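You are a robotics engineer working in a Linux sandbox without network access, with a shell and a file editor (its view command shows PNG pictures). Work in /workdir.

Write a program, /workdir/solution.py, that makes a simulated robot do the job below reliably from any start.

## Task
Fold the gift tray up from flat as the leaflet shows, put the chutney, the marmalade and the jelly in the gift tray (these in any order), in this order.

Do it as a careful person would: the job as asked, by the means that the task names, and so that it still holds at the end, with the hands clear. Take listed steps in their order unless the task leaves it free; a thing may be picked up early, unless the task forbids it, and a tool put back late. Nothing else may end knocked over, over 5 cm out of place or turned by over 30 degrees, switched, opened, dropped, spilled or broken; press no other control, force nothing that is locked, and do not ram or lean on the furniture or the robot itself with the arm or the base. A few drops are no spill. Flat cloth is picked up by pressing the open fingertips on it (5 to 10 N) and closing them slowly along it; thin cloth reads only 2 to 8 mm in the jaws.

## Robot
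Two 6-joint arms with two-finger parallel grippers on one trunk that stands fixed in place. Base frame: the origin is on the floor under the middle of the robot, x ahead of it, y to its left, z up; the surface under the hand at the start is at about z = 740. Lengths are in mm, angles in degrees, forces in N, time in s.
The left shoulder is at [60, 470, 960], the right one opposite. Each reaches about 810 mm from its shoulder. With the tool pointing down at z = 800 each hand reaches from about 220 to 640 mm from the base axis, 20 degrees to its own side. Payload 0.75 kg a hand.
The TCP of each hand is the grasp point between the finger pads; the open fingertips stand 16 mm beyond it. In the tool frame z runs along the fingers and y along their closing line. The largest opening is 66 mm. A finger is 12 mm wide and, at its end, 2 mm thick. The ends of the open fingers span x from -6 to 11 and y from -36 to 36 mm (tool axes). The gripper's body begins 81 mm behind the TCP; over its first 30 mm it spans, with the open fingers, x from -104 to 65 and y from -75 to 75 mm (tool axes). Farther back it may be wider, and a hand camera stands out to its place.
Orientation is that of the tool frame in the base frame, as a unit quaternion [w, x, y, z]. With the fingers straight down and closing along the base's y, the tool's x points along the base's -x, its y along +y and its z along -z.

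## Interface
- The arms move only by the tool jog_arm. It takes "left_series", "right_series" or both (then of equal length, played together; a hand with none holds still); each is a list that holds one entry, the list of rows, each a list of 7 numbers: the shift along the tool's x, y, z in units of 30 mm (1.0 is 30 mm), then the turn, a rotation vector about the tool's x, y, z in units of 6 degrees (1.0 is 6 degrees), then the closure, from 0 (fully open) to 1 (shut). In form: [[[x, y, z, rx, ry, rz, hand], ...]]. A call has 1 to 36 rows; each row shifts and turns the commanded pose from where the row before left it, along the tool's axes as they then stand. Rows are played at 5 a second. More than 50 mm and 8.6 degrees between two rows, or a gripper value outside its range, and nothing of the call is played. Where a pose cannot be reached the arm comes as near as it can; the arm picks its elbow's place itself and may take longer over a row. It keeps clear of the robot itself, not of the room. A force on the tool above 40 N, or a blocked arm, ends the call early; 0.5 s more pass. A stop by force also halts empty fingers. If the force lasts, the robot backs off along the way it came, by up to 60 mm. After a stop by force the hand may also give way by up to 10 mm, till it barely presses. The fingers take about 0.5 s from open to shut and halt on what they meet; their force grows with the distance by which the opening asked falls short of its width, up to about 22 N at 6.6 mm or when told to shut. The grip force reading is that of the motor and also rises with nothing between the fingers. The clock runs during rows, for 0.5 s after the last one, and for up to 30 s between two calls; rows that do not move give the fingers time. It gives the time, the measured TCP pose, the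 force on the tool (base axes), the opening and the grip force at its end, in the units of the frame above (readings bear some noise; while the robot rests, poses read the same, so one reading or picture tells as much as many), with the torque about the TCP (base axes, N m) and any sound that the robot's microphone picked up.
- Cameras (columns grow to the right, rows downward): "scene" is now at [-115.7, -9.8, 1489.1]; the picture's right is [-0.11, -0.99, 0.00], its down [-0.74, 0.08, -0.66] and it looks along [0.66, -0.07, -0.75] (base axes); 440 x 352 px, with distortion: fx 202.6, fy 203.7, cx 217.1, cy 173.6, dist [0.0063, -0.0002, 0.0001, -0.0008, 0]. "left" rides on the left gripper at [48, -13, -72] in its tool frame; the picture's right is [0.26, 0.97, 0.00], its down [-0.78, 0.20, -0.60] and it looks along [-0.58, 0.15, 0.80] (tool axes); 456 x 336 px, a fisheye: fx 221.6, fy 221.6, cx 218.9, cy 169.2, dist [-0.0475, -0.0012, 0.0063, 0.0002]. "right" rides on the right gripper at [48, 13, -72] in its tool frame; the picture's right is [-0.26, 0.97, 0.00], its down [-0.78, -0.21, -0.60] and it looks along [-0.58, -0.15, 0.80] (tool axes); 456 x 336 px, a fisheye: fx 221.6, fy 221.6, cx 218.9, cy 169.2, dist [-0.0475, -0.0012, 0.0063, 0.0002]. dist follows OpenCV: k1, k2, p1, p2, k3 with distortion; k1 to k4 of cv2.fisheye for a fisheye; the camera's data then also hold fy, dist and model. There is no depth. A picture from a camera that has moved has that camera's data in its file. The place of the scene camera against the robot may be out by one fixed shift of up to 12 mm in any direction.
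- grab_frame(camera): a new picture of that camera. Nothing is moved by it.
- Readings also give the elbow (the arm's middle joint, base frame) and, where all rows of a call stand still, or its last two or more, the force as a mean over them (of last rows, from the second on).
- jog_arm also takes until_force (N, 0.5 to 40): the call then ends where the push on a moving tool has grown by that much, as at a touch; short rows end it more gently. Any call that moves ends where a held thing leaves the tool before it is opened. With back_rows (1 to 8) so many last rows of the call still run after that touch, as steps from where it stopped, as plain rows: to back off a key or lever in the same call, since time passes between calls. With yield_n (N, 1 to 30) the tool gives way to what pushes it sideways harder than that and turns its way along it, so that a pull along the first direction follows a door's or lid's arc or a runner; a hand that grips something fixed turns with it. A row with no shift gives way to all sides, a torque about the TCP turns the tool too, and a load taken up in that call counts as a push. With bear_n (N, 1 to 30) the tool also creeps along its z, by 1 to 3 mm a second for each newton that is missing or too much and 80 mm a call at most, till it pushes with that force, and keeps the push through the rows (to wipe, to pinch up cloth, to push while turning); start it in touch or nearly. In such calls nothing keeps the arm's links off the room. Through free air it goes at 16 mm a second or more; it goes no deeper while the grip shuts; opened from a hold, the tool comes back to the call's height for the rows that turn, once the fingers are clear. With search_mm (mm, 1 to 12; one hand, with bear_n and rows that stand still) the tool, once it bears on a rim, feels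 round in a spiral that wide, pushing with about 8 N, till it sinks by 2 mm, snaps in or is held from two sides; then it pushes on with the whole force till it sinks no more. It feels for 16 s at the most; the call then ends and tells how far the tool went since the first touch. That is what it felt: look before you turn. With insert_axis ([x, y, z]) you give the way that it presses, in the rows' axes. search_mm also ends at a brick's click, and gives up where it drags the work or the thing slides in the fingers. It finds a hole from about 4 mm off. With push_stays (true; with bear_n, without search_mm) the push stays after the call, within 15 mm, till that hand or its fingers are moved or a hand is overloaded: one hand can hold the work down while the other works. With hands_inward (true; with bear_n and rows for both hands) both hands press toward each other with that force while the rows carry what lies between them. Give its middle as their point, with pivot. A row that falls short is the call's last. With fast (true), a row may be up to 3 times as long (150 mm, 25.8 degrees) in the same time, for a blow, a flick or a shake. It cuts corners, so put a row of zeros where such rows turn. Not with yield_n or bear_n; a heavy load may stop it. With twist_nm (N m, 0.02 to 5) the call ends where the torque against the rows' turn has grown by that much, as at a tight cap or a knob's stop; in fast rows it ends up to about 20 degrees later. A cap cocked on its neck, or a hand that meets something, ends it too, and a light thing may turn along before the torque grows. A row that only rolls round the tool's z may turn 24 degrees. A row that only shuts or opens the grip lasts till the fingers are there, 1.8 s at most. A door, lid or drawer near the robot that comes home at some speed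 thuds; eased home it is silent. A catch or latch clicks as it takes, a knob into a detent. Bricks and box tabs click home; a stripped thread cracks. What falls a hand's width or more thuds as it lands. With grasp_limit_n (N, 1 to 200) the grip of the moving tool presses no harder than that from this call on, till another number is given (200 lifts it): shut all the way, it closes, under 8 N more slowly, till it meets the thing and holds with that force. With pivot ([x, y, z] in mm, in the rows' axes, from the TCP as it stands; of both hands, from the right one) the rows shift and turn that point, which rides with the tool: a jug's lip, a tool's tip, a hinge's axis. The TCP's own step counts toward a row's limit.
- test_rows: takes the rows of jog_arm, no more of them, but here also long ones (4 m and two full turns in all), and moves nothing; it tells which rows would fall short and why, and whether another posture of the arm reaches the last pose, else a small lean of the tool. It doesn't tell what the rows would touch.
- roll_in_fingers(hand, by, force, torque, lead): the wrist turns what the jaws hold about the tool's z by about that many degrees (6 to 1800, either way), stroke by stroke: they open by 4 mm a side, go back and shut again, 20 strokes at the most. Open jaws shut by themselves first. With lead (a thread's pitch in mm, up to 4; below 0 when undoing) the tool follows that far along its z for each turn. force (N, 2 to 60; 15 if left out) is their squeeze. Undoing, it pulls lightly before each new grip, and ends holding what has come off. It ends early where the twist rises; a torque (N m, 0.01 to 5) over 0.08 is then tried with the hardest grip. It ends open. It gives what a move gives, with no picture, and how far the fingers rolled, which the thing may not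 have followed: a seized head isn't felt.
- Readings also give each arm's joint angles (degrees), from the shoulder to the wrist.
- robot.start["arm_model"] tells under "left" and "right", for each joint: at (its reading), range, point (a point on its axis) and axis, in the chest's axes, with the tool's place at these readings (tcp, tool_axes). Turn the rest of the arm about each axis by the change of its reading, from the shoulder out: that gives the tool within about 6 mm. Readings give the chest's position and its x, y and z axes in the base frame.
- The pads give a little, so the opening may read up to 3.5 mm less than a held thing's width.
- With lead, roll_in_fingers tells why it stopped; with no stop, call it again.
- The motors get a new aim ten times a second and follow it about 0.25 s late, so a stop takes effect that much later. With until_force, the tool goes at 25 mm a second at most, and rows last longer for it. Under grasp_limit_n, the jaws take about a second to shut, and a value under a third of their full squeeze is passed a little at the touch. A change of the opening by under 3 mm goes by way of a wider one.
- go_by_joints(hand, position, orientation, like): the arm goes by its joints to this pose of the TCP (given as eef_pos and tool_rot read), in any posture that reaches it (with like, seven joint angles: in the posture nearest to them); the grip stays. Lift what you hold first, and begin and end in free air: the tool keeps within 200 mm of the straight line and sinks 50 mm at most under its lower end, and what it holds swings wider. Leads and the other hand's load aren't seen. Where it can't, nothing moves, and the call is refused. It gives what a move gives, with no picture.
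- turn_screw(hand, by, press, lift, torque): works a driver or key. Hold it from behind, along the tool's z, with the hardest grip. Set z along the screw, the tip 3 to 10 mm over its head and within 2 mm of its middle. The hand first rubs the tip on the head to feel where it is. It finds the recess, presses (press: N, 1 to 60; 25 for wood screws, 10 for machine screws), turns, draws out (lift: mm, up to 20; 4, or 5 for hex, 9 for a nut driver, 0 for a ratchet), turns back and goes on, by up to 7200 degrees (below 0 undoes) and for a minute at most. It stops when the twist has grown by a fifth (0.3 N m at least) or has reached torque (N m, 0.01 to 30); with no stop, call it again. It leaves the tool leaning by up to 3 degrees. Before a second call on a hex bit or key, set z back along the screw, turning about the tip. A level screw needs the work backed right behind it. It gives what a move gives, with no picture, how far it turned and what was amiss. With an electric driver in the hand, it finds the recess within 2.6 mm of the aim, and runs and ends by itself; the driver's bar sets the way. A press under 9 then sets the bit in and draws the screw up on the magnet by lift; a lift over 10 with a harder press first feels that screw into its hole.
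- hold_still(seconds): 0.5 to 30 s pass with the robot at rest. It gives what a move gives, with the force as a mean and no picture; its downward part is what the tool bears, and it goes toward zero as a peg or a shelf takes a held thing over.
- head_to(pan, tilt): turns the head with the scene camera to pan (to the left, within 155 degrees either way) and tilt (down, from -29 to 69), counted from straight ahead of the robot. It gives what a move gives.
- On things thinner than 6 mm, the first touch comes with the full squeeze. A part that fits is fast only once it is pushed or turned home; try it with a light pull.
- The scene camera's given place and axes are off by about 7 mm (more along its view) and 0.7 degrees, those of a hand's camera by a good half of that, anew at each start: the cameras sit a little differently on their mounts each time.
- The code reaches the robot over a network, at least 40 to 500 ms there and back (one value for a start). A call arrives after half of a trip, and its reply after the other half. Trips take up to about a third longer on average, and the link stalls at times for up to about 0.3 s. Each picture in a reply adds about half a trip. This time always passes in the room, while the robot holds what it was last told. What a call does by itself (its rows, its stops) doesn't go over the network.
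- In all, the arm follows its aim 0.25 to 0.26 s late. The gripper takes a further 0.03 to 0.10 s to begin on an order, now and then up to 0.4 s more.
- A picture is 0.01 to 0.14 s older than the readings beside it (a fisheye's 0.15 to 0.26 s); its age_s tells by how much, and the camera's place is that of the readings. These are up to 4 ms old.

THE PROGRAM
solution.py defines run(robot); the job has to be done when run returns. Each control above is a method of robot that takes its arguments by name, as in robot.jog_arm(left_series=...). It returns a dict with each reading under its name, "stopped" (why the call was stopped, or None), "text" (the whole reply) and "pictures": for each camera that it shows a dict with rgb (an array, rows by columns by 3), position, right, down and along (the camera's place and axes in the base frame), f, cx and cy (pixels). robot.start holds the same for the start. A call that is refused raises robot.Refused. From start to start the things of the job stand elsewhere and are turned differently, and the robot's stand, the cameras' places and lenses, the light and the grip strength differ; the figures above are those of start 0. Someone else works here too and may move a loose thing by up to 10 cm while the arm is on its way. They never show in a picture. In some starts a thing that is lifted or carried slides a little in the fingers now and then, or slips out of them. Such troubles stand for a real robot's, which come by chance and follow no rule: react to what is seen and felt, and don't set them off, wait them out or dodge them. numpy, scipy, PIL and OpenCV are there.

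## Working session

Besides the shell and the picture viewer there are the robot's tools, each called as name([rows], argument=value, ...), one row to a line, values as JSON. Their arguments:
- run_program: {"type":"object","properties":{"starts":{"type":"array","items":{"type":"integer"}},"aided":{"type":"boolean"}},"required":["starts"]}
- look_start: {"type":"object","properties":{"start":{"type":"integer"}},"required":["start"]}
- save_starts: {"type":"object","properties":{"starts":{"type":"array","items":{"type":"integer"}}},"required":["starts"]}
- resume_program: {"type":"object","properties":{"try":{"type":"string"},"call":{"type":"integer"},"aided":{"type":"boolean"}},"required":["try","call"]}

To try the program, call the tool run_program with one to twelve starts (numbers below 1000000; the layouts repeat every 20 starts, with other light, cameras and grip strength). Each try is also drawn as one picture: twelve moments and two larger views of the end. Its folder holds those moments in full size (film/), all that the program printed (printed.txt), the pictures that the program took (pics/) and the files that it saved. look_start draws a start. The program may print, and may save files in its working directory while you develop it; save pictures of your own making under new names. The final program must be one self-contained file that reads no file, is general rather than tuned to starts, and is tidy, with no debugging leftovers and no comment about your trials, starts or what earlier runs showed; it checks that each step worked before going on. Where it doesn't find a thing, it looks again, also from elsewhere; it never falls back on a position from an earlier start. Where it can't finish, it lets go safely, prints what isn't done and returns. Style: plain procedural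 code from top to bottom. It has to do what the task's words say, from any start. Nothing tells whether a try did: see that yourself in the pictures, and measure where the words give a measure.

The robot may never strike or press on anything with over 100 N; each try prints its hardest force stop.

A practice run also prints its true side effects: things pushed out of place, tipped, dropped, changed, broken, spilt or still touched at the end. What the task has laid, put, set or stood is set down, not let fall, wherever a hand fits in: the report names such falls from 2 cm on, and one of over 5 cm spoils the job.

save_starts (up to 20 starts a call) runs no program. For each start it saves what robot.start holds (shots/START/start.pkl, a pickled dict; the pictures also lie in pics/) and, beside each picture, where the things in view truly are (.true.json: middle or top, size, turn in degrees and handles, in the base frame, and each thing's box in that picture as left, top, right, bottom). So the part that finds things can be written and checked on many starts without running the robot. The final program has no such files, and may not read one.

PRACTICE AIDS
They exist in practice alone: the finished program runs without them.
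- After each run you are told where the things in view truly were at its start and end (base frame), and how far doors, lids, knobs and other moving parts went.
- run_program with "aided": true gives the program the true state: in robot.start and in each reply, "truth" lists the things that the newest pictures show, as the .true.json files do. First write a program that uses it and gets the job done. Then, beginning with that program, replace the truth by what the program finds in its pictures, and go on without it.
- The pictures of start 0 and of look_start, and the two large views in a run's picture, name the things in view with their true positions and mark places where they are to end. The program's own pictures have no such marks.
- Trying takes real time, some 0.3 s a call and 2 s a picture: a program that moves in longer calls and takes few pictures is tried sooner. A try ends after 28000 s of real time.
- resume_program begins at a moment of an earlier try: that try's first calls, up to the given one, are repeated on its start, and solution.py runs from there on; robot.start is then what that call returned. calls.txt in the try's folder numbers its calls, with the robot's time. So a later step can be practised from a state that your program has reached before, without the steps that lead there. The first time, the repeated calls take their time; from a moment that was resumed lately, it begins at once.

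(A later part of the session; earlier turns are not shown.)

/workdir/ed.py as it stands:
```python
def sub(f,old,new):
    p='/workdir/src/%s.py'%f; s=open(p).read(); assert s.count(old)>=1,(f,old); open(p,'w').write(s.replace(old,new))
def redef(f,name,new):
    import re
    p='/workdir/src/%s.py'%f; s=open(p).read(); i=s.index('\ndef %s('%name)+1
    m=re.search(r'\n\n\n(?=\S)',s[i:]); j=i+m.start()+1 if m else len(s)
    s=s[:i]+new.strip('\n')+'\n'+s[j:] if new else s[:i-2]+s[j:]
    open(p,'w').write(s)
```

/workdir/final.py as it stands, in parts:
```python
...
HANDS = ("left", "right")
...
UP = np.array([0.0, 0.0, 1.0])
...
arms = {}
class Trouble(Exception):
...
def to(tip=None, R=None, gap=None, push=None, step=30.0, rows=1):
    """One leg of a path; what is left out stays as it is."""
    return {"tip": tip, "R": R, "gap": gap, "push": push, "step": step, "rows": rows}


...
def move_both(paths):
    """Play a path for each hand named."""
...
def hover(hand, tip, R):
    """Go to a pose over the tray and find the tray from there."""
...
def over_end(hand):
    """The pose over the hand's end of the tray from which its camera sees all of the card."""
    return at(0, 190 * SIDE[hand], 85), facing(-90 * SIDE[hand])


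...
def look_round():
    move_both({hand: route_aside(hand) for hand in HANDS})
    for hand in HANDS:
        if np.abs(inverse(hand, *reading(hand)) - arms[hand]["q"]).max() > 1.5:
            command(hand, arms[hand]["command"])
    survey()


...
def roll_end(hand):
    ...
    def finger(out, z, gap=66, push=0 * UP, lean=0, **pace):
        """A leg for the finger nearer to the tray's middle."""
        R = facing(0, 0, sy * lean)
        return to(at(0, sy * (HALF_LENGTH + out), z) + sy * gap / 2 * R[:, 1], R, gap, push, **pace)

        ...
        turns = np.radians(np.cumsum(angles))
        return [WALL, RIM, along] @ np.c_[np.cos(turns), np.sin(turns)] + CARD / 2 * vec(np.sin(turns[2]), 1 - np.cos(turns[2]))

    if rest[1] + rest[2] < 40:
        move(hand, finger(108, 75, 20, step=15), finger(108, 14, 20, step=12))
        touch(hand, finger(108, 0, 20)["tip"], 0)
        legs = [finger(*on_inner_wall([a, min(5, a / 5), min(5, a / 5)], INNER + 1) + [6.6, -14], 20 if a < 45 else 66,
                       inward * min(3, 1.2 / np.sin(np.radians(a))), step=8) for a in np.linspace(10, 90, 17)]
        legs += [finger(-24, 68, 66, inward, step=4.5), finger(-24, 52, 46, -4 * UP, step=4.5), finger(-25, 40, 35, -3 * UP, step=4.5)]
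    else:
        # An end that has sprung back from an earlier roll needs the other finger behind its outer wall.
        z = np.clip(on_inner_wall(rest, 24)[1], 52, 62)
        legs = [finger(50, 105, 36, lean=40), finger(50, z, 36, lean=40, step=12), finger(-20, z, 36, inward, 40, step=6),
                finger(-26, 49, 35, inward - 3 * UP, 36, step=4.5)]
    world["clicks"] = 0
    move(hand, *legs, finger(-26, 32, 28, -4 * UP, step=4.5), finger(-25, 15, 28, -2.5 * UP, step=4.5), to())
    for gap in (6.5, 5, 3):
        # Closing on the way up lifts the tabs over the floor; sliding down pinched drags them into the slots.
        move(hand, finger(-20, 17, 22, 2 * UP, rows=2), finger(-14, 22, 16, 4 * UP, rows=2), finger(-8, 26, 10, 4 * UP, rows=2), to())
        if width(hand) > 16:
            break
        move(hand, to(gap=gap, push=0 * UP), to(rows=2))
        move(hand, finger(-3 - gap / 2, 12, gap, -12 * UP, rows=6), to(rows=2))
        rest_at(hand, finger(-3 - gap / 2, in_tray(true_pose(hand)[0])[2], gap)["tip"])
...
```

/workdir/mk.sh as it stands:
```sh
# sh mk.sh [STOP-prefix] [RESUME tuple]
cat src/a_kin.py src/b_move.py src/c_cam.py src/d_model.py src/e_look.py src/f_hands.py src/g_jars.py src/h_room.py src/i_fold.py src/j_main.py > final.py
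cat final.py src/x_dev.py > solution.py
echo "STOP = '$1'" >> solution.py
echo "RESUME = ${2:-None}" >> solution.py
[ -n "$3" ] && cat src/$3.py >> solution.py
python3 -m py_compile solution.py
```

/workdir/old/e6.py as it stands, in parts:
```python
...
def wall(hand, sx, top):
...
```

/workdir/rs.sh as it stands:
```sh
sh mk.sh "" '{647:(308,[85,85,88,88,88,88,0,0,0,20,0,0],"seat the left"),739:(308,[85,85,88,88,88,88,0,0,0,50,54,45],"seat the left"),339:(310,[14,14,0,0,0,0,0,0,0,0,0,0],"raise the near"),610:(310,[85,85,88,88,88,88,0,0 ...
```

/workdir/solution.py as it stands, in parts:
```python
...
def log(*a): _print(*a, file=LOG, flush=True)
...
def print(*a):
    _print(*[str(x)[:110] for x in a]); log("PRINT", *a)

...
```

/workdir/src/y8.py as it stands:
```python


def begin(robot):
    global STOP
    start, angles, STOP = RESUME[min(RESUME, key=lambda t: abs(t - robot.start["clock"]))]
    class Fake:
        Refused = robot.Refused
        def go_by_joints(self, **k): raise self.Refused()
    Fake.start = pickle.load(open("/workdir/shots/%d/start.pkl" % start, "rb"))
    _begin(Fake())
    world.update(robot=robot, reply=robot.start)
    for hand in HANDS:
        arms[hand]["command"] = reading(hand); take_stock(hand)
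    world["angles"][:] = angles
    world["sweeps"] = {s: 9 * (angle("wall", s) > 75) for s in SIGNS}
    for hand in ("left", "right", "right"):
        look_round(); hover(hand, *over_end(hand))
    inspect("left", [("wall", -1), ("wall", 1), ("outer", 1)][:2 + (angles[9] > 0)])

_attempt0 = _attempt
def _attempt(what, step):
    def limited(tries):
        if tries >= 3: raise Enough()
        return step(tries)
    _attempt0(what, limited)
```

```bash
cd /workdir; sh mk.sh ""; cp final.py solution.py; cat > t60.py <<'E'
import pickle,sys,glob,os,re,numpy as np
np.set_printoptions(precision=0,suppress=True,linewidth=200)
import final as F
from scipy.spatial.transform import Rotation
def load(d):
    out=[]
    with open(d+'/data.pkl','rb') as f:
        while True:
            try: out.append(pickle.load(f))
            except EOFError: return out
def pose(r,a,h):
    w,x,y,z=r[h+'_tool_rot']; R=Rotation.from_quat([x,y,z,w]).as_matrix()
    return np.array(r[h+'_eef_pos'])+R@F.TIP+a[h]['shift'], a[h]['twist']@R
for d in ['runs/074_start310']+sorted(glob.glob('runs/04[48]_start*'))+sorted(glob.glob('runs/05[89]_start*')):
    L=[l for l in open(d+'/log.txt') if l.startswith('#') or l.startswith('==')]
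    D=load(d); i=-1; st=''; s=''
    for l in L:
        if l.startswith('=='): st=l; continue
        i+=1
        if 'raise the far' in st and 'raise_wall' in l:
            r,a=D[i]
            if a['left']['push'][2]<-10 or 'force on' in l:
                (lt,lR),(rt,rR)=pose(r,a,'left'),pose(r,a,'right')
                s+='\n   F=%s L%s R%s T%s d%s body%s w%.0f %s'%(re.findall(r' F=(\d+)',l),np.array(r['left_force']),np.array(r['right_force']),np.array(r['left_ft_torque'])*10,lt-rt,lt-110*lR[:,2]-rt+110*rR[:,2],r['right_width'],'STOP' if 'force on' in l else '')
    print(d[5:],s)
E
python3 t60.py | head -120
```

```text
074_start310 
   F=['129'] L[14. -2. 26.] R[-0.  3. 22.] T[-1. -7. -0.] d[15. 72. 28.] body[ 35. 176.  33.] w0 
   F=[] L[13. -1. 27.] R[-0.  4. 22.] T[-1. -8.  0.] d[15. 72. 28.] body[ 35. 176.  33.] w0 
   F=['132'] L[13. -0. 26.] R[-2.  3. 24.] T[ -4. -11.   3.] d[15. 73. 27.] body[ 34. 176.  32.] w0 
   F=['142'] L[ 9. -0. 27.] R[ 1.  4. 26.] T[-0. -6.  1.] d[ 5. 68. 28.] body[ 25. 168.  35.] w0 
   F=['149'] L[ 9.  2. 27.] R[ 1.  4. 26.] T[ -3. -11.   2.] d[ 2. 69. 24.] body[ 22. 168.  31.] w0 
044_start156 
   F=['155'] L[ 6.  2. 22.] R[ 4.  5. 23.] T[-0. -6.  1.] d[ 6. 80. 21.] body[ 23. 199.  18.] w0 
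   F=['157'] L[ 6.  2. 22.] R[ 4.  6. 22.] T[ 1. -8.  1.] d[ 5. 80. 19.] body[ 22. 199.  16.] w0 
044_start160 
   F=['142'] L[ 6.  4. 26.] R[-3. -1. 22.] T[-1. -9.  1.] d[ 2. 74. 27.] body[ 18. 174.  34.] w0 
   F=['145'] L[ 6.  4. 25.] R[-3.  0. 22.] T[ -1. -10.   2.] d[ 1. 74. 26.] body[ 17. 174.  33.] w0 
044_start161 
   F=['133'] L[ 1. -0.  3.] R[-0.  1.  1.] T[ 0. -3. -0.] d[-0. 83. 27.] body[ 13. 184.  36.] w0 STOP
   F=['161'] L[ 9.  1. 23.] R[-1.  2. 20.] T[ 2. -9.  0.] d[-11.  82.  18.] body[  4. 183.  25.] w0 
044_start162 
   F=['148'] L[ 8.  3. 26.] R[ 1.  5. 22.] T[-2. -7.  2.] d[-2. 75. 23.] body[ 19. 174.  30.] w0 
   F=['160'] L[ 9.  1. 20.] R[ 2.  4. 21.] T[-1. -5.  1.] d[-6. 76. 17.] body[ 17. 174.  25.] w0 
044_start166 
   F=['147'] L[ 9.  4. 23.] R[ 3.  4. 24.] T[ 0. -5.  1.] d[-7. 75. 24.] body[  8. 178.  31.] w0 
   F=['159'] L[10.  0. 19.] R[ 1.  3. 25.] T[ 0. -5.  0.] d[-10.  75.  19.] body[  5. 178.  26.] w0 
044_start172 
   F=['48'] L[-7.  5.  1.] R[0. 0. 0.] T[-0. -1.  0.] d[29. 75. 34.] body[ 47. 172.  42.] w0 STOP
   F=['160'] L[ 8.  3. 20.] R[ 4.  5. 20.] T[ 1. -6.  0.] d[-17.  75.  18.] body[ -4. 175.  25.] w0 
044_start173 
   F=['149'] L[ 7.  1. 24.] R[ 3.  3. 22.] T[ 0. -6.  1.] d[-9. 77. 24.] body[  9. 188.  26.] w0 
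   F=['158'] L[ 8. -1. 21.] R[ 3.  3. 25.] T[ 1. -7.  0.] d[-12.  78.  20.] body[  7. 188.  21.] w0 
044_start174 
   F=['152'] L[ 9.  3. 24.] R[ 1.  3. 21.] T[ 0. -7.  1.] d[-9. 81. 23.] body[ 11. 180.  30.] w0 
   F=['160'] L[ 9.  2. 22.] R[ 1.  2. 21.] T[ 0. -7.  0.] d[-12.  81.  18.] body[  8. 179.  26.] w0 
044_start175 
   F=['130'] L[ 9.  1. 26.] R[ 2.  6. 23.] T[-2. -8.  0.] d[19. 79. 30.] body[ 37. 191.  31.] w0 
   F=[] L[ 8.  1. 26.] R[ 2.  5. 23.] T[-1. -8.  0.] d[19. 79. 30.] body[ 37. 192.  31.] w0 
   F=['83'] L[-6.  3.  0.] R[2. 3. 0.] T[-0. -1.  1.] d[10. 70. 32.] body[ 31. 180.  36.] w0 STOP
   F=['160'] L[ 9.  0. 20.] R[ 2.  2. 23.] T[ 2. -6. -0.] d[-11.  70.  17.] body[  1. 171.  25.] w0 
044_start177 
   F=['150'] L[ 8.  6. 25.] R[-2.  1. 20.] T[ 2. -7.  2.] d[-3. 83. 22.] body[ 10. 186.  29.] w0 
   F=['160'] L[ 8.  2. 21.] R[-2.  2. 20.] T[ 2. -6.  1.] d[-5. 83. 17.] body[  8. 184.  24.] w0 
044_start178 
   F=['152'] L[ 5.  6. 24.] R[ 4.  6. 22.] T[ 1. -8.  1.] d[ 2. 85. 21.] body[ 15. 185.  28.] w0 
   F=['159'] L[ 5.  5. 20.] R[ 4.  5. 22.] T[ 1. -7. -0.] d[ 0. 85. 17.] body[ 14. 185.  24.] w0 
044_start179 
   F=['142'] L[ 8.  2. 26.] R[-1.  2. 23.] T[-0. -7. -0.] d[ 3. 75. 27.] body[ 21. 176.  35.] w0 
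   F=['145'] L[ 6.  2. 26.] R[-2. -0. 21.] T[-0. -7.  0.] d[ 2. 75. 26.] body[ 20. 176.  33.] w0 
048_start180 
   F=['151'] L[ 8.  3. 26.] R[ 1.  4. 21.] T[ 0. -7.  2.] d[-0. 76. 23.] body[ 17. 176.  30.] w0 
   F=['160'] L[ 9. -0. 19.] R[ 2.  3. 22.] T[-0. -6.  0.] d[-3. 76. 18.] body[ 14. 175.  25.] w0 
048_start181 
   F=['150'] L[10.  3. 23.] R[ 4.  6. 22.] T[ 2. -8.  0.] d[-7. 88. 23.] body[  6. 188.  31.] w0 
   F=['160'] L[ 9.  2. 22.] R[ 6.  6. 21.] T[ 3. -8.  0.] d[-10.  88.  17.] body[  3. 188.  25.] w0 
048_start182 
   F=['149'] L[ 6.  3. 24.] R[-2.  0. 22.] T[-1. -8.  3.] d[-4. 79. 23.] body[ 19. 176.  30.] w0 
   F=['160'] L[ 8. -1. 20.] R[-3. -1. 24.] T[-1. -4.  1.] d[-7. 79. 18.] body[ 16. 176.  25.] w0 
048_start183 
   F=['156'] L[ 9.  1. 20.] R[ 4.  6. 21.] T[ 1. -5. -0.] d[-25.  70.  21.] body[-10. 171.  29.] w0 
   F=['160'] L[11.  0. 21.] R[ 2.  7. 20.] T[ 2. -6.  0.] d[-26.  70.  19.] body[-12. 171.  26.] w0 
048_start184 
   F=['150'] L[ 9.  1. 22.] R[-1.  1. 21.] T[-1. -6.  2.] d[ 1. 71. 24.] body[ 19. 172.  30.] w0 
   F=['160'] L[11. -2. 19.] R[-0.  1. 21.] T[-0. -5.  1.] d[-2. 71. 18.] body[ 17. 172.  25.] w0 
048_start185 
   F=['24'] L[-3.  2.  1.] R[0. 2. 3.] T[1. 1. 1.] d[60. 90. 13.] body[ 76. 190.  21.] w0 STOP
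   F=['151'] L[ 7.  5. 26.] R[ 3.  6. 22.] T[ 3. -8.  1.] d[-7. 91. 21.] body[  5. 192.  28.] w0 
   F=['159'] L[ 9.  3. 22.] R[ 3.  4. 22.] T[ 3. -7.  1.] d[-9. 91. 17.] body[  4. 191.  24.] w0 
048_start186 
   F=['150'] L[ 7.  2. 23.] R[ 5.  7. 22.] T[ 1. -6.  1.] d[-12.  70.  25.] body[  3. 173.  31.] w0 
   F=['160'] L[10. -0. 18.] R[ 4.  6. 23.] T[ 1. -5.  0.] d[-15.  69.  19.] body[  0. 172.  26.] w0 
048_start187 
   F=['131'] L[0. 1. 2.] R[-0.  1.  2.] T[ 0. -2. -0.] d[ 9. 78. 29.] body[ 25. 179.  37.] w14 STOP
   F=['160'] L[ 9. -0. 18.] R[ 6.  8. 23.] T[ 1. -5.  0.] d[-4. 78. 17.] body[ 13. 178.  25.] w0 
048_start188 
   F=['150'] L[ 8.  4. 22.] R[ 4.  6. 22.] T[ 2. -8.  2.] d[-2. 82. 22.] body[ 13. 182.  30.] w0 
   F=['159'] L[10.  1. 19.] R[ 3.  5. 23.] T[ 2. -5. -1.] d[-5. 81. 17.] body[ 11. 182.  25.] w0 
048_start189 
   F=['149'] L[ 8.  2. 25.] R[ 6.  8. 21.] T[ 0. -6.  2.] d[-6. 73. 24.] body[ 12. 173.  31.] w0 
   F=['160'] L[10. -0. 18.] R[ 5.  7. 23.] T[-0. -4.  1.] d[-9. 73. 18.] body[  9. 172.  25.] w0 
048_start190 
   F=['131'] L[14. -2. 22.] R[ 1.  4. 26.] T[-2. -5.  0.] d[22. 74. 24.] body[ 42. 190.  23.] w0 
   F=[] L[14.  0. 24.] R[ 2.  5. 25.] T[-2. -7.  1.] d[22. 74. 23.] body[ 41. 190.  22.] w0 
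   F=['143'] L[ 8.  1. 24.] R[ 3.  4. 23.] T[-2. -5.  1.] d[11. 73. 26.] body[ 32. 187.  25.] w0 
048_start191 
   F=['150'] L[ 7.  4. 25.] R[ 0. -0. 23.] T[ 2. -8.  2.] d[ 5. 80. 22.] body[ 19. 180.  30.] w0 
   F=['160'] L[ 9.  1. 20.] R[-1.  1. 22.] T[ 2. -7.  0.] d[ 2. 80. 17.] body[ 17. 180.  25.] w0 
058_start156 
   F=['150'] L[ 9.  2. 25.] R[-4. -2. 21.] T[ 2. -7.  1.] d[-1. 81. 22.] body[ 14. 185.  28.] w0 
   F=['159'] L[10.  0. 20.] R[-4. -2. 23.] T[ 2. -6.  1.] d[-4. 81. 17.] body[ 12. 184.  23.] w0 
058_start216 
   F=['149'] L[ 8.  4. 24.] R[ 5.  7. 22.] T[ 1. -8.  1.] d[ 5. 83. 21.] body[ 22. 186.  28.] w0 
   F=['159'] L[11.  1. 23.] R[ 4.  7. 23.] T[ 3. -8.  0.] d[ 2. 82. 16.] body[ 20. 185.  22.] w0 
058_start236 
   F=['150'] L[11.  1. 24.] R[ 1.  4. 21.] T[ 1. -7.  1.] d[ 0. 81. 21.] body[ 15. 181.  29.] w0 
   F=['160'] L[10. -0. 19.] R[ 1.  4. 22.] T[ 1. -6. -0.] d[-2. 81. 16.] body[ 13. 180.  24.] w0 
058_start256 
   F=['149'] L[ 8.  3. 26.] R[ 4.  7. 22.] T[ 1. -7.  0.] d[ 9. 83. 21.] body[ 25. 189.  26.] w0 
   F=['158'] L[ 9.  2. 22.] R[ 4.  6. 23.] T[ 2. -6.  1.] d[ 6. 83. 16.] body[ 23. 189.  22.] w0 
059_start187 
   F=['151'] L[ 9.  3. 24.] R[ 5.  5. 24.] T[ 1. -7.  0.] d[ 3. 83. 22.] body[ 19. 183.  30.] w0 
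   F=['159'] L[10.  1. 20.] R[ 4.  6. 24.] T[ 2. -7. -0.] d[ 0. 83. 17.] body[ 17. 182.  25.] w0 
059_start220 
   F=['150'] L[10.  0. 25.] R[ 4.  6. 21.] T[ 1. -8.  1.] d[-1. 74. 23.] body[ 17. 176.  29.] w0 
   F=['160'] L[10.  0. 20.] R[ 4.  5. 22.] T[ 1. -6.  1.] d[-3. 74. 18.] body[ 15. 176.  24.] w0 
059_start221 
   F=['150'] L[ 6.  4. 25.] R[ 0.  1. 20.] T[ 3. -8.  1.] d[-6. 85. 22.] body[  5. 185.  30.] w0 
   F=['160'] L[ 9.  1. 18.] R[ 0.  2. 21.] T[ 3. -6. -1.] d[-8. 85. 16.] body[  3. 184.  24.] w0 
059_start224 
   F=['34'] L[-10.   7.   1.] R[-4. -4.  3.] T[-0. -1.  1.] d[61. 61. 19.] body[ 81. 171.  20.] w0 STOP
   F=['72'] L[-5.  5. -0.] R[-3.  0. 12.] T[-1. -0.  1.] d[35. 74. 34.] body[ 51. 173.  42.] w0 STOP
   F=['155'] L[ 8.  1. 22.] R[ 2.  7. 20.] T[ 1. -5.  1.] d[-7. 69. 21.] body[  8. 169.  28.] w0 
059_start225 
059_start236 
   F=['150'] L[ 9.  2. 24.] R[-0.  1. 21.] T[ 1. -8. -0.] d[-0. 84. 22.] body[ 14. 186.  29.] w0 
   F=['159'] L[10.  1. 20.] R[-1.  3. 21.] T[ 1. -6.  0.] d[-2. 84. 17.] body[ 12. 185.  24.] w0 
059_start253 
   F=['153'] L[ 9.  2. 23.] R[-1.  2. 20.] T[ 0. -7.  0.] d[-12.  75.  23.] body[  3. 176.  30.] w0 
   F=['160'] L[ 9.  0. 20.] R[ 2.  3. 22.] T[ 1. -6. -0.] d[-14.  75.  19.] body[  1. 176.  26.] w0 
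059_start256 
   F=['150'] L[11.  2. 24.] R[ 3.  6. 24.] T[ 1. -7.  0.] d[ 6. 86. 21.] body[ 22. 196.  25.] w0 
   F=['158'] L[ 9.  1. 20.] R[ 4.  4. 25.] T[ 1. -6.  1.] d[ 3. 86. 17.] body[ 20. 195.  21.] w0 
059_start259 
   F=['149'] L[ 7.  3. 26.] R[ 4.  6. 23.] T[ 0. -7.  2.] d[ 6. 75. 23.] body[ 24. 175.  31.] w0 
   F=['160'] L[ 9. -1. 21.] R[ 5.  7. 23.] T[ 0. -6.  1.] d[ 3. 76. 18.] body[ 22. 174.  25.] w0 
```

```bash
cd /workdir; cp -r src src_074; sh rs.sh
```

```text
(no output)
```

resume_program(try="070_start308", call=271, aided=true)

```text
start 308: the program ran to its end; ended at 1041 s after 108 calls; force stops 0; side effects: none; picture: runs/075_start308/film.png
truly, at the start (base frame, mm): gift tray middle [487.0, -43.0, 741.0], turned 97.0 degrees; chutney middle [372.0, 349.0, 771.0], turned 8.0 degrees; gift tray inside top [483.0, -44.0, 743.0], turned 97.0 degrees; marmalade middle [537.0, -311.0, 771.0], turned 26.0 degrees; jelly middle [322.0, -186.0, 771.0], turned -89.0 degrees; gift tray right back ear middle [390.0, 89.0, 741.0], turned to -0.0 degrees (shut 90.0, open 0.0); gift tray right outer wall middle [469.0, 99.0, 741.0], turned to 0.0 degrees (shut 90.0, open 0.0); gift tray right wall top middle [466.0, 125.0, 741.0], turned to -0.0 degrees (shut 90.0, open 0.0); gift tray left back ear middle [425.0, -195.0, 741.0], turned to 0.0 degrees (shut 90.0, open 0.0); gift tray right inner wall middle [463.0, 150.0, 741.0], turned to -0.0 degrees (shut 90.0, open 0.0); gift tray back wall middle [406.0, -53.0, 741.0], turned to -0.0 degrees (shut 90.0, open 0.0); gift tray left outer wall middle [505.0, -186.0, 741.0], turned to 0.0 degrees (shut 90.0, open 0.0); gift tray left wall top middle [508.0, -212.0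, 741.0], turned to -0.0 degrees (shut 90.0, open 0.0); gift tray left inner wall middle [511.0, -237.0, 741.0], turned to -0.0 degrees (shut 90.0, open 0.0); gift tray right front ear middle [549.0, 108.0, 741.0], turned to 0.0 degrees (shut 90.0, open 0.0); gift tray left front ear middle [584.0, -175.0, 741.0], turned to -0.0 degrees (shut 90.0, open 0.0)
truly, at the end (base frame, mm): gift tray middle [379.0, -3.0, 741.0], turned 89.0 degrees; chutney middle [372.0, 349.0, 771.0], turned 8.0 degrees; gift tray inside top [375.0, -3.0, 743.0], turned 89.0 degrees; marmalade middle [537.0, -311.0, 771.0], turned 26.0 degrees; jelly middle [349.0, -328.0, 771.0], turned -109.0 degrees; gift tray left inner wall middle [375.0, -198.0, 743.0], turned to -0.1 degrees (shut 90.0, open 0.0); gift tray left wall top middle [375.0, -172.0, 742.0], turned to -0.1 degrees (shut 90.0, open 0.0); gift tray right wall top middle [381.0, 146.0, 780.0], turned to 32.8 degrees (shut 90.0, open 0.0); gift tray right inner wall middle [381.0, 125.0, 791.0], turned to 76.2 degrees (shut 90.0, open 0.0); gift tray left back ear middle [341.0, -123.0, 765.0], turned to 82.2 degrees (shut 90.0, open 0.0); gift tray left outer wall middle [376.0, -146.0, 742.0], turned to 1.0 degrees (shut 90.0, open 0.0); gift tray right outer wall middle [381.0, 132.0, 759.0], turned to 51.7 degrees (shut 90.0, open 0.0); gift tray left front ear middle [412.0, -121.0, 765.0], turned to 90.7 degrees (shut 90.0, open 0.0)
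truly, parts that move: gift tray right back ear turns from 90 (shut) to 0 (open) degrees: -0 at the start, -0 to 91.8 on the way, 89 at the end; gift tray right outer wall turns from 90 (shut) to 0 (open) degrees: 0 at the start, 0 to 90.6 on the way, 51.7 at the end; gift tray right wall top turns from 90 (shut) to 0 (open) degrees: -0 at the start, -0 to 77.2 on the way, 32.8 at the end; gift tray left back ear turns from 90 (shut) to 0 (open) degrees: 0 at the start, 0 to 82.8 on the way, 82.2 at the end; gift tray right inner wall turns from 90 (shut) to 0 (open) degrees: -0 at the start, -0 to 132.2 on the way, 76.2 at the end; gift tray back wall turns from 90 (shut) to 0 (open) degrees: -0 at the start, -0 to 85.7 on the way, 85.6 at the end; gift tray left outer wall turns from 90 (shut) to 0 (open) degrees: 0 at the start, 0 to 1.2 on the way, 1 at the end; gift tray left wall top turns from 90 (shut) to 0 (open) degrees: -0 at the start, -0.1 to -0 on the way, -0.1 at the end
roll the left end in: not done yet
roll the left end in: not done yet
roll the left end in: not done yet
```

```bash
cd /workdir; sh mk.sh ""; cp final.py solution.py; for R in $(ls runs | tail -1); do echo $R; cut -c1-170 runs/$R/log.txt | sed -n '/inspect/,$p' | grep -v "look_round\|hover\|take_stock\|let_go\|survey\|hold:\|touch:"; done
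```

```text
075_start308
#15 inspect:2 l[0 188 85] e[0 -2 0] w65 r[-69 -429 222] e[-2 -1 2] w66 | 
  look 7 l 148 0.99 err[-2 -9 -1] dz3.7 tw [ 4.3 -1.4] N=77(84) F=82(83) Lo=48(52) Lr=56(37) Li=47(69)
== roll the left end in call 16 t=779
  look 9 r 102 1.00 err[-2  0 -1] dz1.7 tw [ 1.8 -2.1] Lr=57(37) Li=48(69)
  touch r 0.3
  look 10 l 111 0.97 err[-2 -8 -1] dz2.8 tw [ 4.1 -1.2] Lr=57(37) Li=48(69)
#26 nudge_wall:4 l[-80 98 90] e[0 -2 0] w0 | N=86 Lr=39 
  look 11 l 117 0.99 err[-2 -9  0] dz3.7 tw [ 3.9 -1.3] Lr=57(39) Li=48(69)
#29 nudge_wall:4 l[82 101 89] e[2 1 -1] w0 | F=86 @[386 -3 -2] 
  look 12 l 101 0.97 err[-2 -8 -1] dz3.8 tw [ 3.9 -1.4] Lr=57(39) Li=48(69)
#32 roll_end:34 l[6 121 37] e[6 11 22] w34 | fl=90 Lo=90 Lr=46 Li=81 
#33 roll_end:34 l[-2 113 12] e[-2 4 -3] w28 | Lo=87 Lr=54 Li=98 
#34 roll_end:37 l[1 122 26] e[1 4 0] w9 | Lo=90 Lr=62 Li=117 
#35 roll_end:40 l[1 122 26] e[1 4 0] w8 | Lr=66 Li=113 
#36 roll_end:41 l[3 122 21] e[3 4 9] w8 | 
#37 roll_end:43 l[4 113 17] e[4 3 2] w28 | Lr=56 Li=96 
#38 roll_end:37 l[2 121 27] e[2 4 1] w13 | Lr=62 Li=113 
#39 roll_end:40 l[2 122 28] e[2 4 2] w8 | F=85 Lr=65 Li=115 
#40 roll_end:41 l[3 121 24] e[3 4 12] w8 | Lr=67 Li=113 
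#41 roll_end:43 l[4 113 18] e[4 3 3] w28 | Lr=57 Li=96 
#42 roll_end:37 l[1 122 26] e[1 4 0] w9 | N=84 Lr=62 Li=118 
#43 roll_end:40 l[1 122 27] e[1 4 1] w8 | 
#44 roll_end:41 l[2 122 24] e[2 4 12] w8 | Lr=65 Li=115 
#45 roll_end:43 l[5 113 19] e[5 3 4] w28 | Lr=57 Li=96 
#46 roll_end:46 l[2 116 62] e[2 1 2] w48 | fl=88 Lo=52 Lr=37 Li=69 
#47 inspect:2 l[0 190 86] e[0 0 1] w65 r[-61 -422 222] e[0 1 2] w66 | 
  look 13 l 146 0.99 err[-2 -8 -1] dz3.2 tw [ 4.2 -1.3] Lo=48(52) Lr=55(37) Li=47(69)
PRINT roll the left end in: not done yet
#57 inspect:2 l[0 189 84] e[0 -1 -1] w65 r[-65 -420 218] e[0 1 -2] w66 | 
  look 15 l 148 0.98 err[-2 -8  0] dz3.3 tw [ 4.1 -1.3] Lo=49(52) Lr=54(37) Li=48(69)
  look 16 r 89 0.98 err[-2  1  0] dz2.0 tw [ 1.8 -2.2] Lr=55(37) Li=48(69)
  touch r 0.5
  look 17 l 114 0.97 err[-2 -8  0] dz3.4 tw [ 4.  -1.1] Lr=55(37) Li=48(69)
#66 nudge_wall:4 l[-79 98 91] e[1 -2 1] w0 | N=86 Lr=39 
  look 18 l 111 0.97 err[-1 -9  0] dz3.8 tw [ 4.2 -1.3] Lr=55(39) Li=48(69)
#69 roll_end:34 l[6 120 39] e[6 10 24] w39 | fl=90 Lo=90 Lr=41 Li=72 @[384 -6 -2] 
#70 roll_end:34 l[-2 113 10] e[-2 3 -5] w28 | Lo=87 Lr=47 Li=105 
#71 roll_end:37 l[-8 118 11] e[-8 0 -15] w20 | Lo=90 Lr=28 Li=132 @[380 -5 -1] 
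#72 roll_end:46 l[2 115 62] e[2 0 2] w48 | fl=88 Lo=52 Lr=34 Li=66 
#73 inspect:2 l[1 189 86] e[1 -1 1] w66 r[-64 -420 222] e[1 0 2] w66 | 
  look 19 l 143 0.97 err[-2 -8 -1] dz3.6 tw [ 4.2 -1.3] Lo=48(52) Lr=55(34) Li=45(66)
PRINT roll the left end in: not done yet
#83 inspect:2 l[-3 189 84] e[-3 -1 -1] w66 r[-65 -420 217] e[-1 1 -3] w66 | 
  look 21 l 151 0.98 err[-2 -8 -1] dz3.5 tw [ 4.1 -1.3] Lo=49(52) Lr=53(34) Li=47(66)
  look 22 r 92 0.86 err[-2  0 -1] dz1.5 tw [ 1.7 -2.1] Lr=54(34) Li=48(66)
  touch r 0.1
  look 23 l 111 0.98 err[-2 -9 -1] dz3.3 tw [ 4.  -1.3] Lr=54(34) Li=48(66)
#92 nudge_wall:4 l[-80 98 91] e[0 -2 1] w0 | Lr=36 
  look 24 l 105 0.95 err[-1 -8  0] dz3.7 tw [ 4.1 -1.2] Lr=54(36) Li=48(67)
#95 roll_end:34 l[6 122 38] e[6 12 23] w35 | nl=90 fl=90 Lo=91 Lr=42 Li=78 
#96 roll_end:34 l[-3 114 11] e[-3 4 -4] w28 | nl=89 fl=89 Lo=86 Lr=50 Li=100 
#97 roll_end:37 l[-6 119 11] e[-6 1 -15] w19 | Lo=90 Lr=28 Li=132 
#98 roll_end:46 l[3 117 61] e[3 2 1] w48 | Lo=52 Lr=33 Li=76 
#99 inspect:2 l[1 190 86] e[1 0 1] w65 r[-64 -421 222] e[-1 -2 2] w66 | 
  look 25 l 148 0.99 err[-2 -9 -1] dz3.6 tw [ 4.2 -1.3] Lo=48(52) Lr=55(33) Li=48(76)
PRINT roll the left end in: not done yet
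END t=1040 N=86 F=84 nr=82 nl=89 fr=91 fl=88 Ro=1 Rr=-0 Ri=-0 Lo=52 Lr=33 Li=76
```

```bash
cd /workdir; cat > e.py <<'E'
from ed import *
sub('i_fold','''        # An end that has sprung back from an earlier roll needs the other finger behind its outer wall.
''','''        # An end that has sprung back needs the other finger behind its outer wall, and a press right beside its rim.
''')
sub('i_fold','''                finger(-26, 49, 35, inward - 3 * UP, 36, step=4.5)]
''','''                finger(-15, 53, 20, 2 * inward, 40, rows=4), finger(-14, 39, 20, 2 * inward - 17 * UP, 40, rows=6), to(rows=2),
                finger(-22, 36, 29, inward - 4 * UP, 36, rows=3)]
''')
sub('y8','''    for hand in ("left", "right", "right"):
        look_round(); hover(hand, *over_end(hand))
''','''    old = pickle.load(open("/workdir/runs/%s.pkl" % {308: "072_start308/stage22", 310: "074_start310/stage66"}[start], "rb"))[1]
    for hand in HANDS:
        arms[hand].update(errors=old[hand]["errors"] * 4, spins=old[hand]["spins"] * 4)
    look_round()
''')
sub('y8','tries >= 3','tries >= 2')
E
python3 e.py; sh rs.sh; cat > last.sh <<'E'
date; for R in $(ls runs | tail -${1:-1}); do echo $R; cut -c1-150 runs/$R/log.txt | sed -n '/inspect/,$p' | grep -v "look_round\|hover\|take_stock\|let_go\|survey\|hold:\|touch\|inspect"; done
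E
```

```text
(no output)
```

resume_program(try="070_start308", call=271, aided=true)

```text
start 308: the program ran to its end; ended at 944 s after 85 calls; force stops 0; side effects: none; picture: runs/076_start308/film.png
truly, at the start (base frame, mm): gift tray middle [487.0, -43.0, 741.0], turned 97.0 degrees; chutney middle [372.0, 349.0, 771.0], turned 8.0 degrees; gift tray inside top [483.0, -44.0, 743.0], turned 97.0 degrees; marmalade middle [537.0, -311.0, 771.0], turned 26.0 degrees; jelly middle [322.0, -186.0, 771.0], turned -89.0 degrees; gift tray right back ear middle [390.0, 89.0, 741.0], turned to -0.0 degrees (shut 90.0, open 0.0); gift tray right outer wall middle [469.0, 99.0, 741.0], turned to 0.0 degrees (shut 90.0, open 0.0); gift tray right wall top middle [466.0, 125.0, 741.0], turned to -0.0 degrees (shut 90.0, open 0.0); gift tray left back ear middle [425.0, -195.0, 741.0], turned to 0.0 degrees (shut 90.0, open 0.0); gift tray right inner wall middle [463.0, 150.0, 741.0], turned to -0.0 degrees (shut 90.0, open 0.0); gift tray back wall middle [406.0, -53.0, 741.0], turned to -0.0 degrees (shut 90.0, open 0.0); gift tray left outer wall middle [505.0, -186.0, 741.0], turned to 0.0 degrees (shut 90.0, open 0.0); gift tray left wall top middle [508.0, -212.0, 741.0], turned to -0.0 degrees (shut 90.0, open 0.0); gift tray left inner wall middle [511.0, -237.0, 741.0], turned to -0.0 degrees (shut 90.0, open 0.0); gift tray right front ear middle [549.0, 108.0, 741.0], turned to 0.0 degrees (shut 90.0, open 0.0); gift tray left front ear middle [584.0, -175.0, 741.0], turned to -0.0 degrees (shut 90.0, open 0.0)
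truly, at the end (base frame, mm): gift tray middle [385.0, -9.0, 741.0], turned 89.0 degrees; chutney middle [372.0, 349.0, 771.0], turned 8.0 degrees; gift tray inside top [381.0, -9.0, 743.0], turned 89.0 degrees; marmalade middle [537.0, -311.0, 771.0], turned 26.0 degrees; jelly middle [349.0, -328.0, 771.0], turned -109.0 degrees; gift tray left inner wall middle [382.0, -204.0, 743.0], turned to -0.0 degrees (shut 90.0, open 0.0); gift tray left wall top middle [382.0, -179.0, 742.0], turned to -0.1 degrees (shut 90.0, open 0.0); gift tray left back ear middle [347.0, -129.0, 765.0], turned to 82.1 degrees (shut 90.0, open 0.0); gift tray left outer wall middle [383.0, -153.0, 742.0], turned to 0.9 degrees (shut 90.0, open 0.0); gift tray right wall top middle [388.0, 139.0, 780.0], turned to 41.2 degrees (shut 90.0, open 0.0); gift tray right inner wall middle [388.0, 118.0, 790.0], turned to 70.9 degrees (shut 90.0, open 0.0); gift tray left front ear middle [419.0, -127.0, 765.0], turned to 90.6 degrees (shut 90.0, open 0.0); gift tray right outer wall middle [388.0, 126.0, 759.0], turned to 51.8 degrees (shut 90.0, open 0.0)
truly, parts that move: gift tray right back ear turns from 90 (shut) to 0 (open) degrees: -0 at the start, -0 to 91.1 on the way, 85.6 at the end; gift tray right outer wall turns from 90 (shut) to 0 (open) degrees: 0 at the start, 0 to 90.6 on the way, 51.8 at the end; gift tray right wall top turns from 90 (shut) to 0 (open) degrees: -0 at the start, -0 to 67.8 on the way, 41.2 at the end; gift tray left back ear turns from 90 (shut) to 0 (open) degrees: 0 at the start, 0 to 82.6 on the way, 82.1 at the end; gift tray right inner wall turns from 90 (shut) to 0 (open) degrees: -0 at the start, -0 to 120.5 on the way, 70.9 at the end; gift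 tray back wall turns from 90 (shut) to 0 (open) degrees: -0 at the start, -0 to 84.7 on the way, 83.7 at the end; gift tray left outer wall turns from 90 (shut) to 0 (open) degrees: 0 at the start, 0 to 1.1 on the way, 0.9 at the end; gift tray left wall top turns from 90 (shut) to 0 (open) degrees: -0 at the start, -0.1 to -0 on the way, -0.1 at the end
roll the left end in: not done yet
roll the left end in: not done yet
```

```bash
cd /workdir; sh last.sh
```

```text
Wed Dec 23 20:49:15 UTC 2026
076_start308
  look 2 l 147 0.97 err[-4 -5 -1] dz-0.9 tw [ 3.7 -1.7] N=83(84) F=81(83) nl=88(0) Lo=49(52) Lr=54(37) Li=45(69)
== roll the left end in call 6 t=749
  look 4 r 89 1.00 err[-2 -1  0] dz1.8 tw [ 1.5 -1.4] Lr=54(37) Li=45(69)
  look 5 l 107 0.94 err[-2 -6 -1] dz-1.7 tw [ 3.8 -1.6] Lr=54(37) Li=45(69)
#16 nudge_wall:4 l[82 101 89] e[2 1 -1] w0 | F=86 
  look 6 l 112 0.97 err[-4 -5  0] dz-1.1 tw [ 3.8 -1.6] Lr=54(37) Li=45(69)
#19 roll_end:35 l[2 119 44] e[2 10 29] w33 | fl=90 Lo=91 Lr=40 @[385 -3 -2] 
#20 roll_end:35 l[4 122 43] e[4 12 28] w23 | nl=91 fl=94 Lo=88 Lr=42 Li=79 @[386 -6 -2] !! ['stopped in row 4 (left hand): the held thing left the too
#21 roll_end:35 r[4 -7 3] e[0 -3 0] w0 | nl=90 fl=92 Lr=46 Li=92 
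#22 roll_end:35 l[3 121 40] e[3 11 25] w19 | Lr=49 Li=99 
#23 roll_end:35 l[-4 110 12] e[-4 0 -3] w28 | fl=89 Lr=59 Li=100 
#24 roll_end:38 l[-1 114 30] e[-1 -4 4] w12 | fl=91 Lo=91 Lr=56 Li=114 
#25 roll_end:41 l[-1 116 30] e[-1 -2 4] w8 | Lr=59 Li=120 
#26 roll_end:42 l[0 116 22] e[0 -2 10] w9 | Lr=66 Li=114 
#27 roll_end:44 l[2 108 18] e[2 -2 3] w28 | fl=89 Lo=87 Lr=56 Li=96 
#28 roll_end:38 l[1 116 25] e[1 -2 -1] w12 | Lo=90 Lr=60 Li=116 
#29 roll_end:41 l[1 116 30] e[1 -2 4] w8 | Lr=61 Li=118 
#30 roll_end:42 l[2 116 24] e[2 -2 12] w8 | Lr=68 Li=112 
#31 roll_end:44 l[1 108 19] e[1 -2 4] w28 | Lo=87 Lr=55 Li=96 
#32 roll_end:38 l[-1 116 29] e[-1 -1 3] w9 | Lo=90 Lr=60 Li=120 
#33 roll_end:41 l[0 116 28] e[0 -1 2] w9 | 
#34 roll_end:42 l[0 116 25] e[0 -2 13] w8 | Lr=62 Li=118 
#35 roll_end:44 l[2 109 19] e[2 -1 4] w28 | Lo=87 Lr=56 Li=96 
#36 roll_end:47 l[1 115 61] e[1 0 1] w48 | nl=86 Lo=52 Lr=37 Li=70 
  look 7 l 150 0.97 err[-3 -4 -1] dz-1.2 tw [ 3.7 -1.7] Lo=50(52) Lr=55(37) Li=47(70)
PRINT roll the left end in: not done yet
  look 9 l 148 0.96 err[-3 -5 -1] dz-1.2 tw [ 3.7 -1.7] Lo=50(52) Lr=55(37) Li=50(70)
  look 10 r 96 1.00 err[-3  0  0] dz2.5 tw [ 1.8 -2. ] Lr=55(37) Li=50(70)
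  look 11 l 113 0.97 err[-2 -5 -1] dz-1.3 tw [ 3.7 -1.7] Lr=55(37) Li=50(70)
#56 roll_end:35 l[3 120 43] e[3 10 28] w33 | nl=90 Lo=91 Lr=41 
#57 roll_end:35 l[4 121 43] e[4 12 28] w19 | fl=93 Lr=48 Li=90 @[385 -9 -2] !! ['stopped in row 4 (left hand): the held thing left the tool; the comma
#58 roll_end:35 r[-1 -7 3] e[0 -2 0] w0 | nl=89 fl=89 Lo=84 Lr=44 Li=84 
#59 roll_end:35 l[0 117 39] e[0 7 24] w21 | F=85 nl=91 fl=92 Lo=91 Lr=48 Li=91 @[386 -12 -2] 
#60 roll_end:35 l[-4 108 12] e[-4 -1 -3] w28 | nl=89 fl=89 Lo=88 Lr=58 Li=101 
#61 roll_end:38 l[-2 113 28] e[-2 -5 2] w9 | Lo=90 Lr=60 Li=119 
#62 roll_end:41 l[-2 113 28] e[-2 -5 2] w8 | 
#63 roll_end:42 l[-2 113 27] e[-2 -5 15] w8 | Lr=68 Li=112 
#64 roll_end:44 l[2 107 18] e[2 -3 3] w28 | Lo=87 Lr=56 Li=97 
#65 roll_end:38 l[-1 113 30] e[-1 -4 4] w9 | Lo=91 Li=120 !! ['stopped in row 7 (left hand): the held thing left the tool; the commanded pose is now t
#66 roll_end:38 r[-2 -7 3] e[-1 -1 0] w0 | Lr=59 
#67 roll_end:38 l[-2 114 30] e[-2 -4 4] w9 | Li=118 
#68 roll_end:41 l[-2 114 30] e[-2 -4 4] w8 | Lr=63 Li=117 
#69 roll_end:42 l[0 114 24] e[0 -3 12] w8 | Lr=68 Li=112 
#70 roll_end:44 l[1 106 19] e[1 -3 4] w26 | Lo=89 Lr=56 Li=97 
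#71 roll_end:38 l[0 114 30] e[0 -4 4] w8 | Lo=90 Lr=60 Li=119 
#72 roll_end:41 l[0 114 30] e[0 -4 4] w8 | 
#73 roll_end:42 l[1 114 20] e[1 -3 8] w9 | Lr=65 Li=114 
#74 roll_end:44 l[3 106 18] e[3 -4 3] w28 | Lo=88 Lr=56 Li=95 
#75 roll_end:47 l[2 114 61] e[2 -1 1] w48 | nl=86 fl=87 Lo=52 Lr=41 Li=71 
  look 12 l 147 0.97 err[-2 -6  0] dz-1.2 tw [ 3.7 -1.6] Lo=50(52) Lr=60(41) Li=50(71)
PRINT roll the left end in: not done yet
END t=943 N=84 F=84 nr=82 nl=86 fr=91 fl=87 Ro=1 Rr=-0 Ri=-0 Lo=52 Lr=41 Li=71
```

```bash
cd /workdir; cat > e.py <<'E'
from ed import *
sub('i_fold','''and a press right beside its rim.''','''and its rim dragged down between the two.''')
sub('i_fold','''                finger(-15, 53, 20, 2 * inward, 40, rows=4), finger(-14, 39, 20, 2 * inward - 17 * UP, 40, rows=6), to(rows=2),
                finger(-22, 36, 29, inward - 4 * UP, 36, rows=3)]
''','''                finger(-13, 53, 18, inward, 38, rows=4), finger(-13, 42, 18, -19 * UP, 36, rows=4), finger(-19, 18, 21, -19 * UP, 18, rows=10)]
''')
sub('i_fold','''finger(-24, 52, 46, -4 * UP, step=4.5), finger(-25, 40, 35, -3 * UP, step=4.5)]''','''finger(-24, 52, 46, -4 * UP, step=4.5),
                 finger(-25, 40, 35, -3 * UP, step=4.5), finger(-26, 32, 28, -4 * UP, step=4.5)]''')
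sub('i_fold','''move(hand, *legs, finger(-26, 32, 28, -4 * UP, step=4.5), finger(-25''','''move(hand, *legs, finger(-25''')
E
python3 e.py; cat >> src/y8.py <<'E'

def move(hand, *legs):
    if sys._getframe(1).f_code.co_name == "roll_end" and len(legs) > 6:
        for leg in legs: move_both({hand: [leg]})
    else: move_both({hand: legs})
E
sed -i 's/tries >= 2/tries >= 1/' src/y8.py; sh rs.sh
```

```text
(no output)
```

resume_program(try="070_start308", call=271, aided=true)

```text
start 308: the program ran to its end; ended at 854 s after 49 calls; force stops 0; side effects: none; picture: runs/077_start308/film.png
truly, at the start (base frame, mm): gift tray middle [487.0, -43.0, 741.0], turned 97.0 degrees; chutney middle [372.0, 349.0, 771.0], turned 8.0 degrees; gift tray inside top [483.0, -44.0, 743.0], turned 97.0 degrees; marmalade middle [537.0, -311.0, 771.0], turned 26.0 degrees; jelly middle [322.0, -186.0, 771.0], turned -89.0 degrees; gift tray right back ear middle [390.0, 89.0, 741.0], turned to -0.0 degrees (shut 90.0, open 0.0); gift tray right outer wall middle [469.0, 99.0, 741.0], turned to 0.0 degrees (shut 90.0, open 0.0); gift tray right wall top middle [466.0, 125.0, 741.0], turned to -0.0 degrees (shut 90.0, open 0.0); gift tray left back ear middle [425.0, -195.0, 741.0], turned to 0.0 degrees (shut 90.0, open 0.0); gift tray right inner wall middle [463.0, 150.0, 741.0], turned to -0.0 degrees (shut 90.0, open 0.0); gift tray back wall middle [406.0, -53.0, 741.0], turned to -0.0 degrees (shut 90.0, open 0.0); gift tray left outer wall middle [505.0, -186.0, 741.0], turned to 0.0 degrees (shut 90.0, open 0.0); gift tray left wall top middle [508.0, -212.0, 741.0], turned to -0.0 degrees (shut 90.0, open 0.0); gift tray left inner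 wall middle [511.0, -237.0, 741.0], turned to -0.0 degrees (shut 90.0, open 0.0); gift tray right front ear middle [549.0, 108.0, 741.0], turned to 0.0 degrees (shut 90.0, open 0.0); gift tray left front ear middle [584.0, -175.0, 741.0], turned to -0.0 degrees (shut 90.0, open 0.0)
truly, at the end (base frame, mm): gift tray middle [387.0, -4.0, 741.0], turned 88.0 degrees; chutney middle [372.0, 349.0, 771.0], turned 8.0 degrees; gift tray inside top [383.0, -3.0, 743.0], turned 88.0 degrees; marmalade middle [537.0, -311.0, 771.0], turned 26.0 degrees; jelly middle [349.0, -328.0, 771.0], turned -109.0 degrees; gift tray left inner wall middle [380.0, -198.0, 743.0], turned to -0.0 degrees (shut 90.0, open 0.0); gift tray left wall top middle [381.0, -173.0, 742.0], turned to -0.1 degrees (shut 90.0, open 0.0); gift tray left back ear middle [347.0, -123.0, 765.0], turned to 82.4 degrees (shut 90.0, open 0.0); gift tray left outer wall middle [382.0, -147.0, 742.0], turned to 1.0 degrees (shut 90.0, open 0.0); gift tray right wall top middle [390.0, 114.0, 787.0], turned to 76.1 degrees (shut 90.0, open 0.0); gift tray left front ear middle [418.0, -122.0, 765.0], turned to 90.9 degrees (shut 90.0, open 0.0); gift tray right outer wall middle [390.0, 117.0, 764.0], turned to 89.5 degrees (shut 90.0, open 0.0); gift tray right inner wall middle [390.0, 110.0, 766.0], turned to 102.8 degrees (shut 90.0, open 0.0)
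truly, parts that move: gift tray right back ear turns from 90 (shut) to 0 (open) degrees: -0 at the start, -0 to 91.7 on the way, 89.5 at the end; gift tray right outer wall turns from 90 (shut) to 0 (open) degrees: 0 at the start, 0 to 90.7 on the way, 89.5 at the end; gift tray right wall top turns from 90 (shut) to 0 (open) degrees: -0 at the start, -0 to 79.6 on the way, 76.1 at the end; gift tray left back ear turns from 90 (shut) to 0 (open) degrees: 0 at the start, 0 to 82.6 on the way, 82.4 at the end; gift tray right inner wall turns from 90 (shut) to 0 (open) degrees: -0 at the start, -0 to 114.6 on the way, 102.8 at the end; gift tray back wall turns from 90 (shut) to 0 (open) degrees: -0 at the start, -0 to 84.3 on the way, 84 at the end; gift tray left outer wall turns from 90 (shut) to 0 (open) degrees: 0 at the start, 0 to 1.1 on the way, 1 at the end; gift tray left wall top turns from 90 (shut) to 0 (open) degrees: -0 at the start, -0.1 to -0 on the way, -0.1 at the end
roll the left end in: not done yet
```

```bash
cd /workdir; sh last.sh
```

```text
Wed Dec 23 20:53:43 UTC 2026
077_start308
  look 2 l 145 0.97 err[-4 -5 -1] dz-0.9 tw [ 3.6 -1.7] N=83(84) F=82(83) nl=88(0) Lo=49(52) Lr=54(37) Li=45(69)
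== roll the left end in call 6 t=749
  look 4 r 85 0.98 err[-2 -1  0] dz2.2 tw [ 1.4 -1.4] Lr=54(37) Li=45(69)
  look 5 l 114 0.93 err[-3 -6 -1] dz-1.4 tw [ 3.7 -1.6] Lr=54(37) Li=45(69)
#16 nudge_wall:4 l[82 100 89] e[2 0 -1] w0 | F=86 
  look 6 l 114 0.98 err[-3 -5  0] dz-1.0 tw [ 3.7 -1.7] Lr=54(37) Li=45(69)
#19 roll_end:35 l[1 185 92] e[1 0 -1] w36 | 
#20 roll_end:35 l[2 184 44] e[2 -1 0] w36 | 
#21 roll_end:35 l[2 118 44] e[2 4 0] w36 | fl=90 Lo=90 Lr=40 
#22 roll_end:35 l[3 122 42] e[3 7 -6] w19 | nl=92 fl=93 Lr=48 Li=91 @[386 -3 -2] 
#23 roll_end:35 l[4 122 33] e[4 6 -4] w20 | nl=89 fl=89 Lo=88 Lr=80 Li=88 
#24 roll_end:35 l[-4 114 8] e[-4 2 -6] w21 | Lr=58 Li=107 
#25 roll_end:35 l[-5 109 10] e[-5 -1 -5] w28 | Lo=87 Li=97 
#26 roll_end:35 l[-5 109 10] e[-5 -1 -5] w28 | 
#27 roll_end:38 l[1 117 24] e[1 -1 -2] w9 | F=85 Lo=90 Lr=65 Li=115 
#28 roll_end:41 l[1 117 27] e[1 -1 1] w8 | 
#29 roll_end:42 l[1 117 25] e[1 -1 13] w9 | Lr=77 Li=103 
#30 roll_end:44 l[1 109 16] e[1 -1 1] w28 | 
#31 roll_end:38 l[1 117 27] e[1 -1 1] w10 | Lr=69 Li=109 
#32 roll_end:41 l[1 117 27] e[1 -1 1] w8 | 
#33 roll_end:42 l[2 117 26] e[2 -1 14] w8 | Lr=73 Li=107 
#34 roll_end:44 l[1 108 17] e[1 -2 2] w28 | Li=105 
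#35 roll_end:38 l[2 117 28] e[2 -1 2] w10 | Li=107 
#36 roll_end:41 l[2 117 28] e[2 -1 2] w8 | Li=108 
#37 roll_end:42 l[3 117 23] e[3 -1 11] w9 | Lr=77 Li=103 
#38 roll_end:44 l[2 108 17] e[2 -2 2] w28 | 
#39 roll_end:47 l[1 114 59] e[1 0 -1] w48 | 
  look 7 l 193 0.90 err[-3 -2  0] dz-1.6 tw [ 3.8 -1.5] Lo=56(90) Lr=46(76) Li=56(103)
PRINT roll the left end in: not done yet
END t=853 N=84 F=85 nr=82 nl=90 fr=91 fl=90 Ro=1 Rr=-0 Ri=-0 Lo=90 Lr=76 Li=103
```

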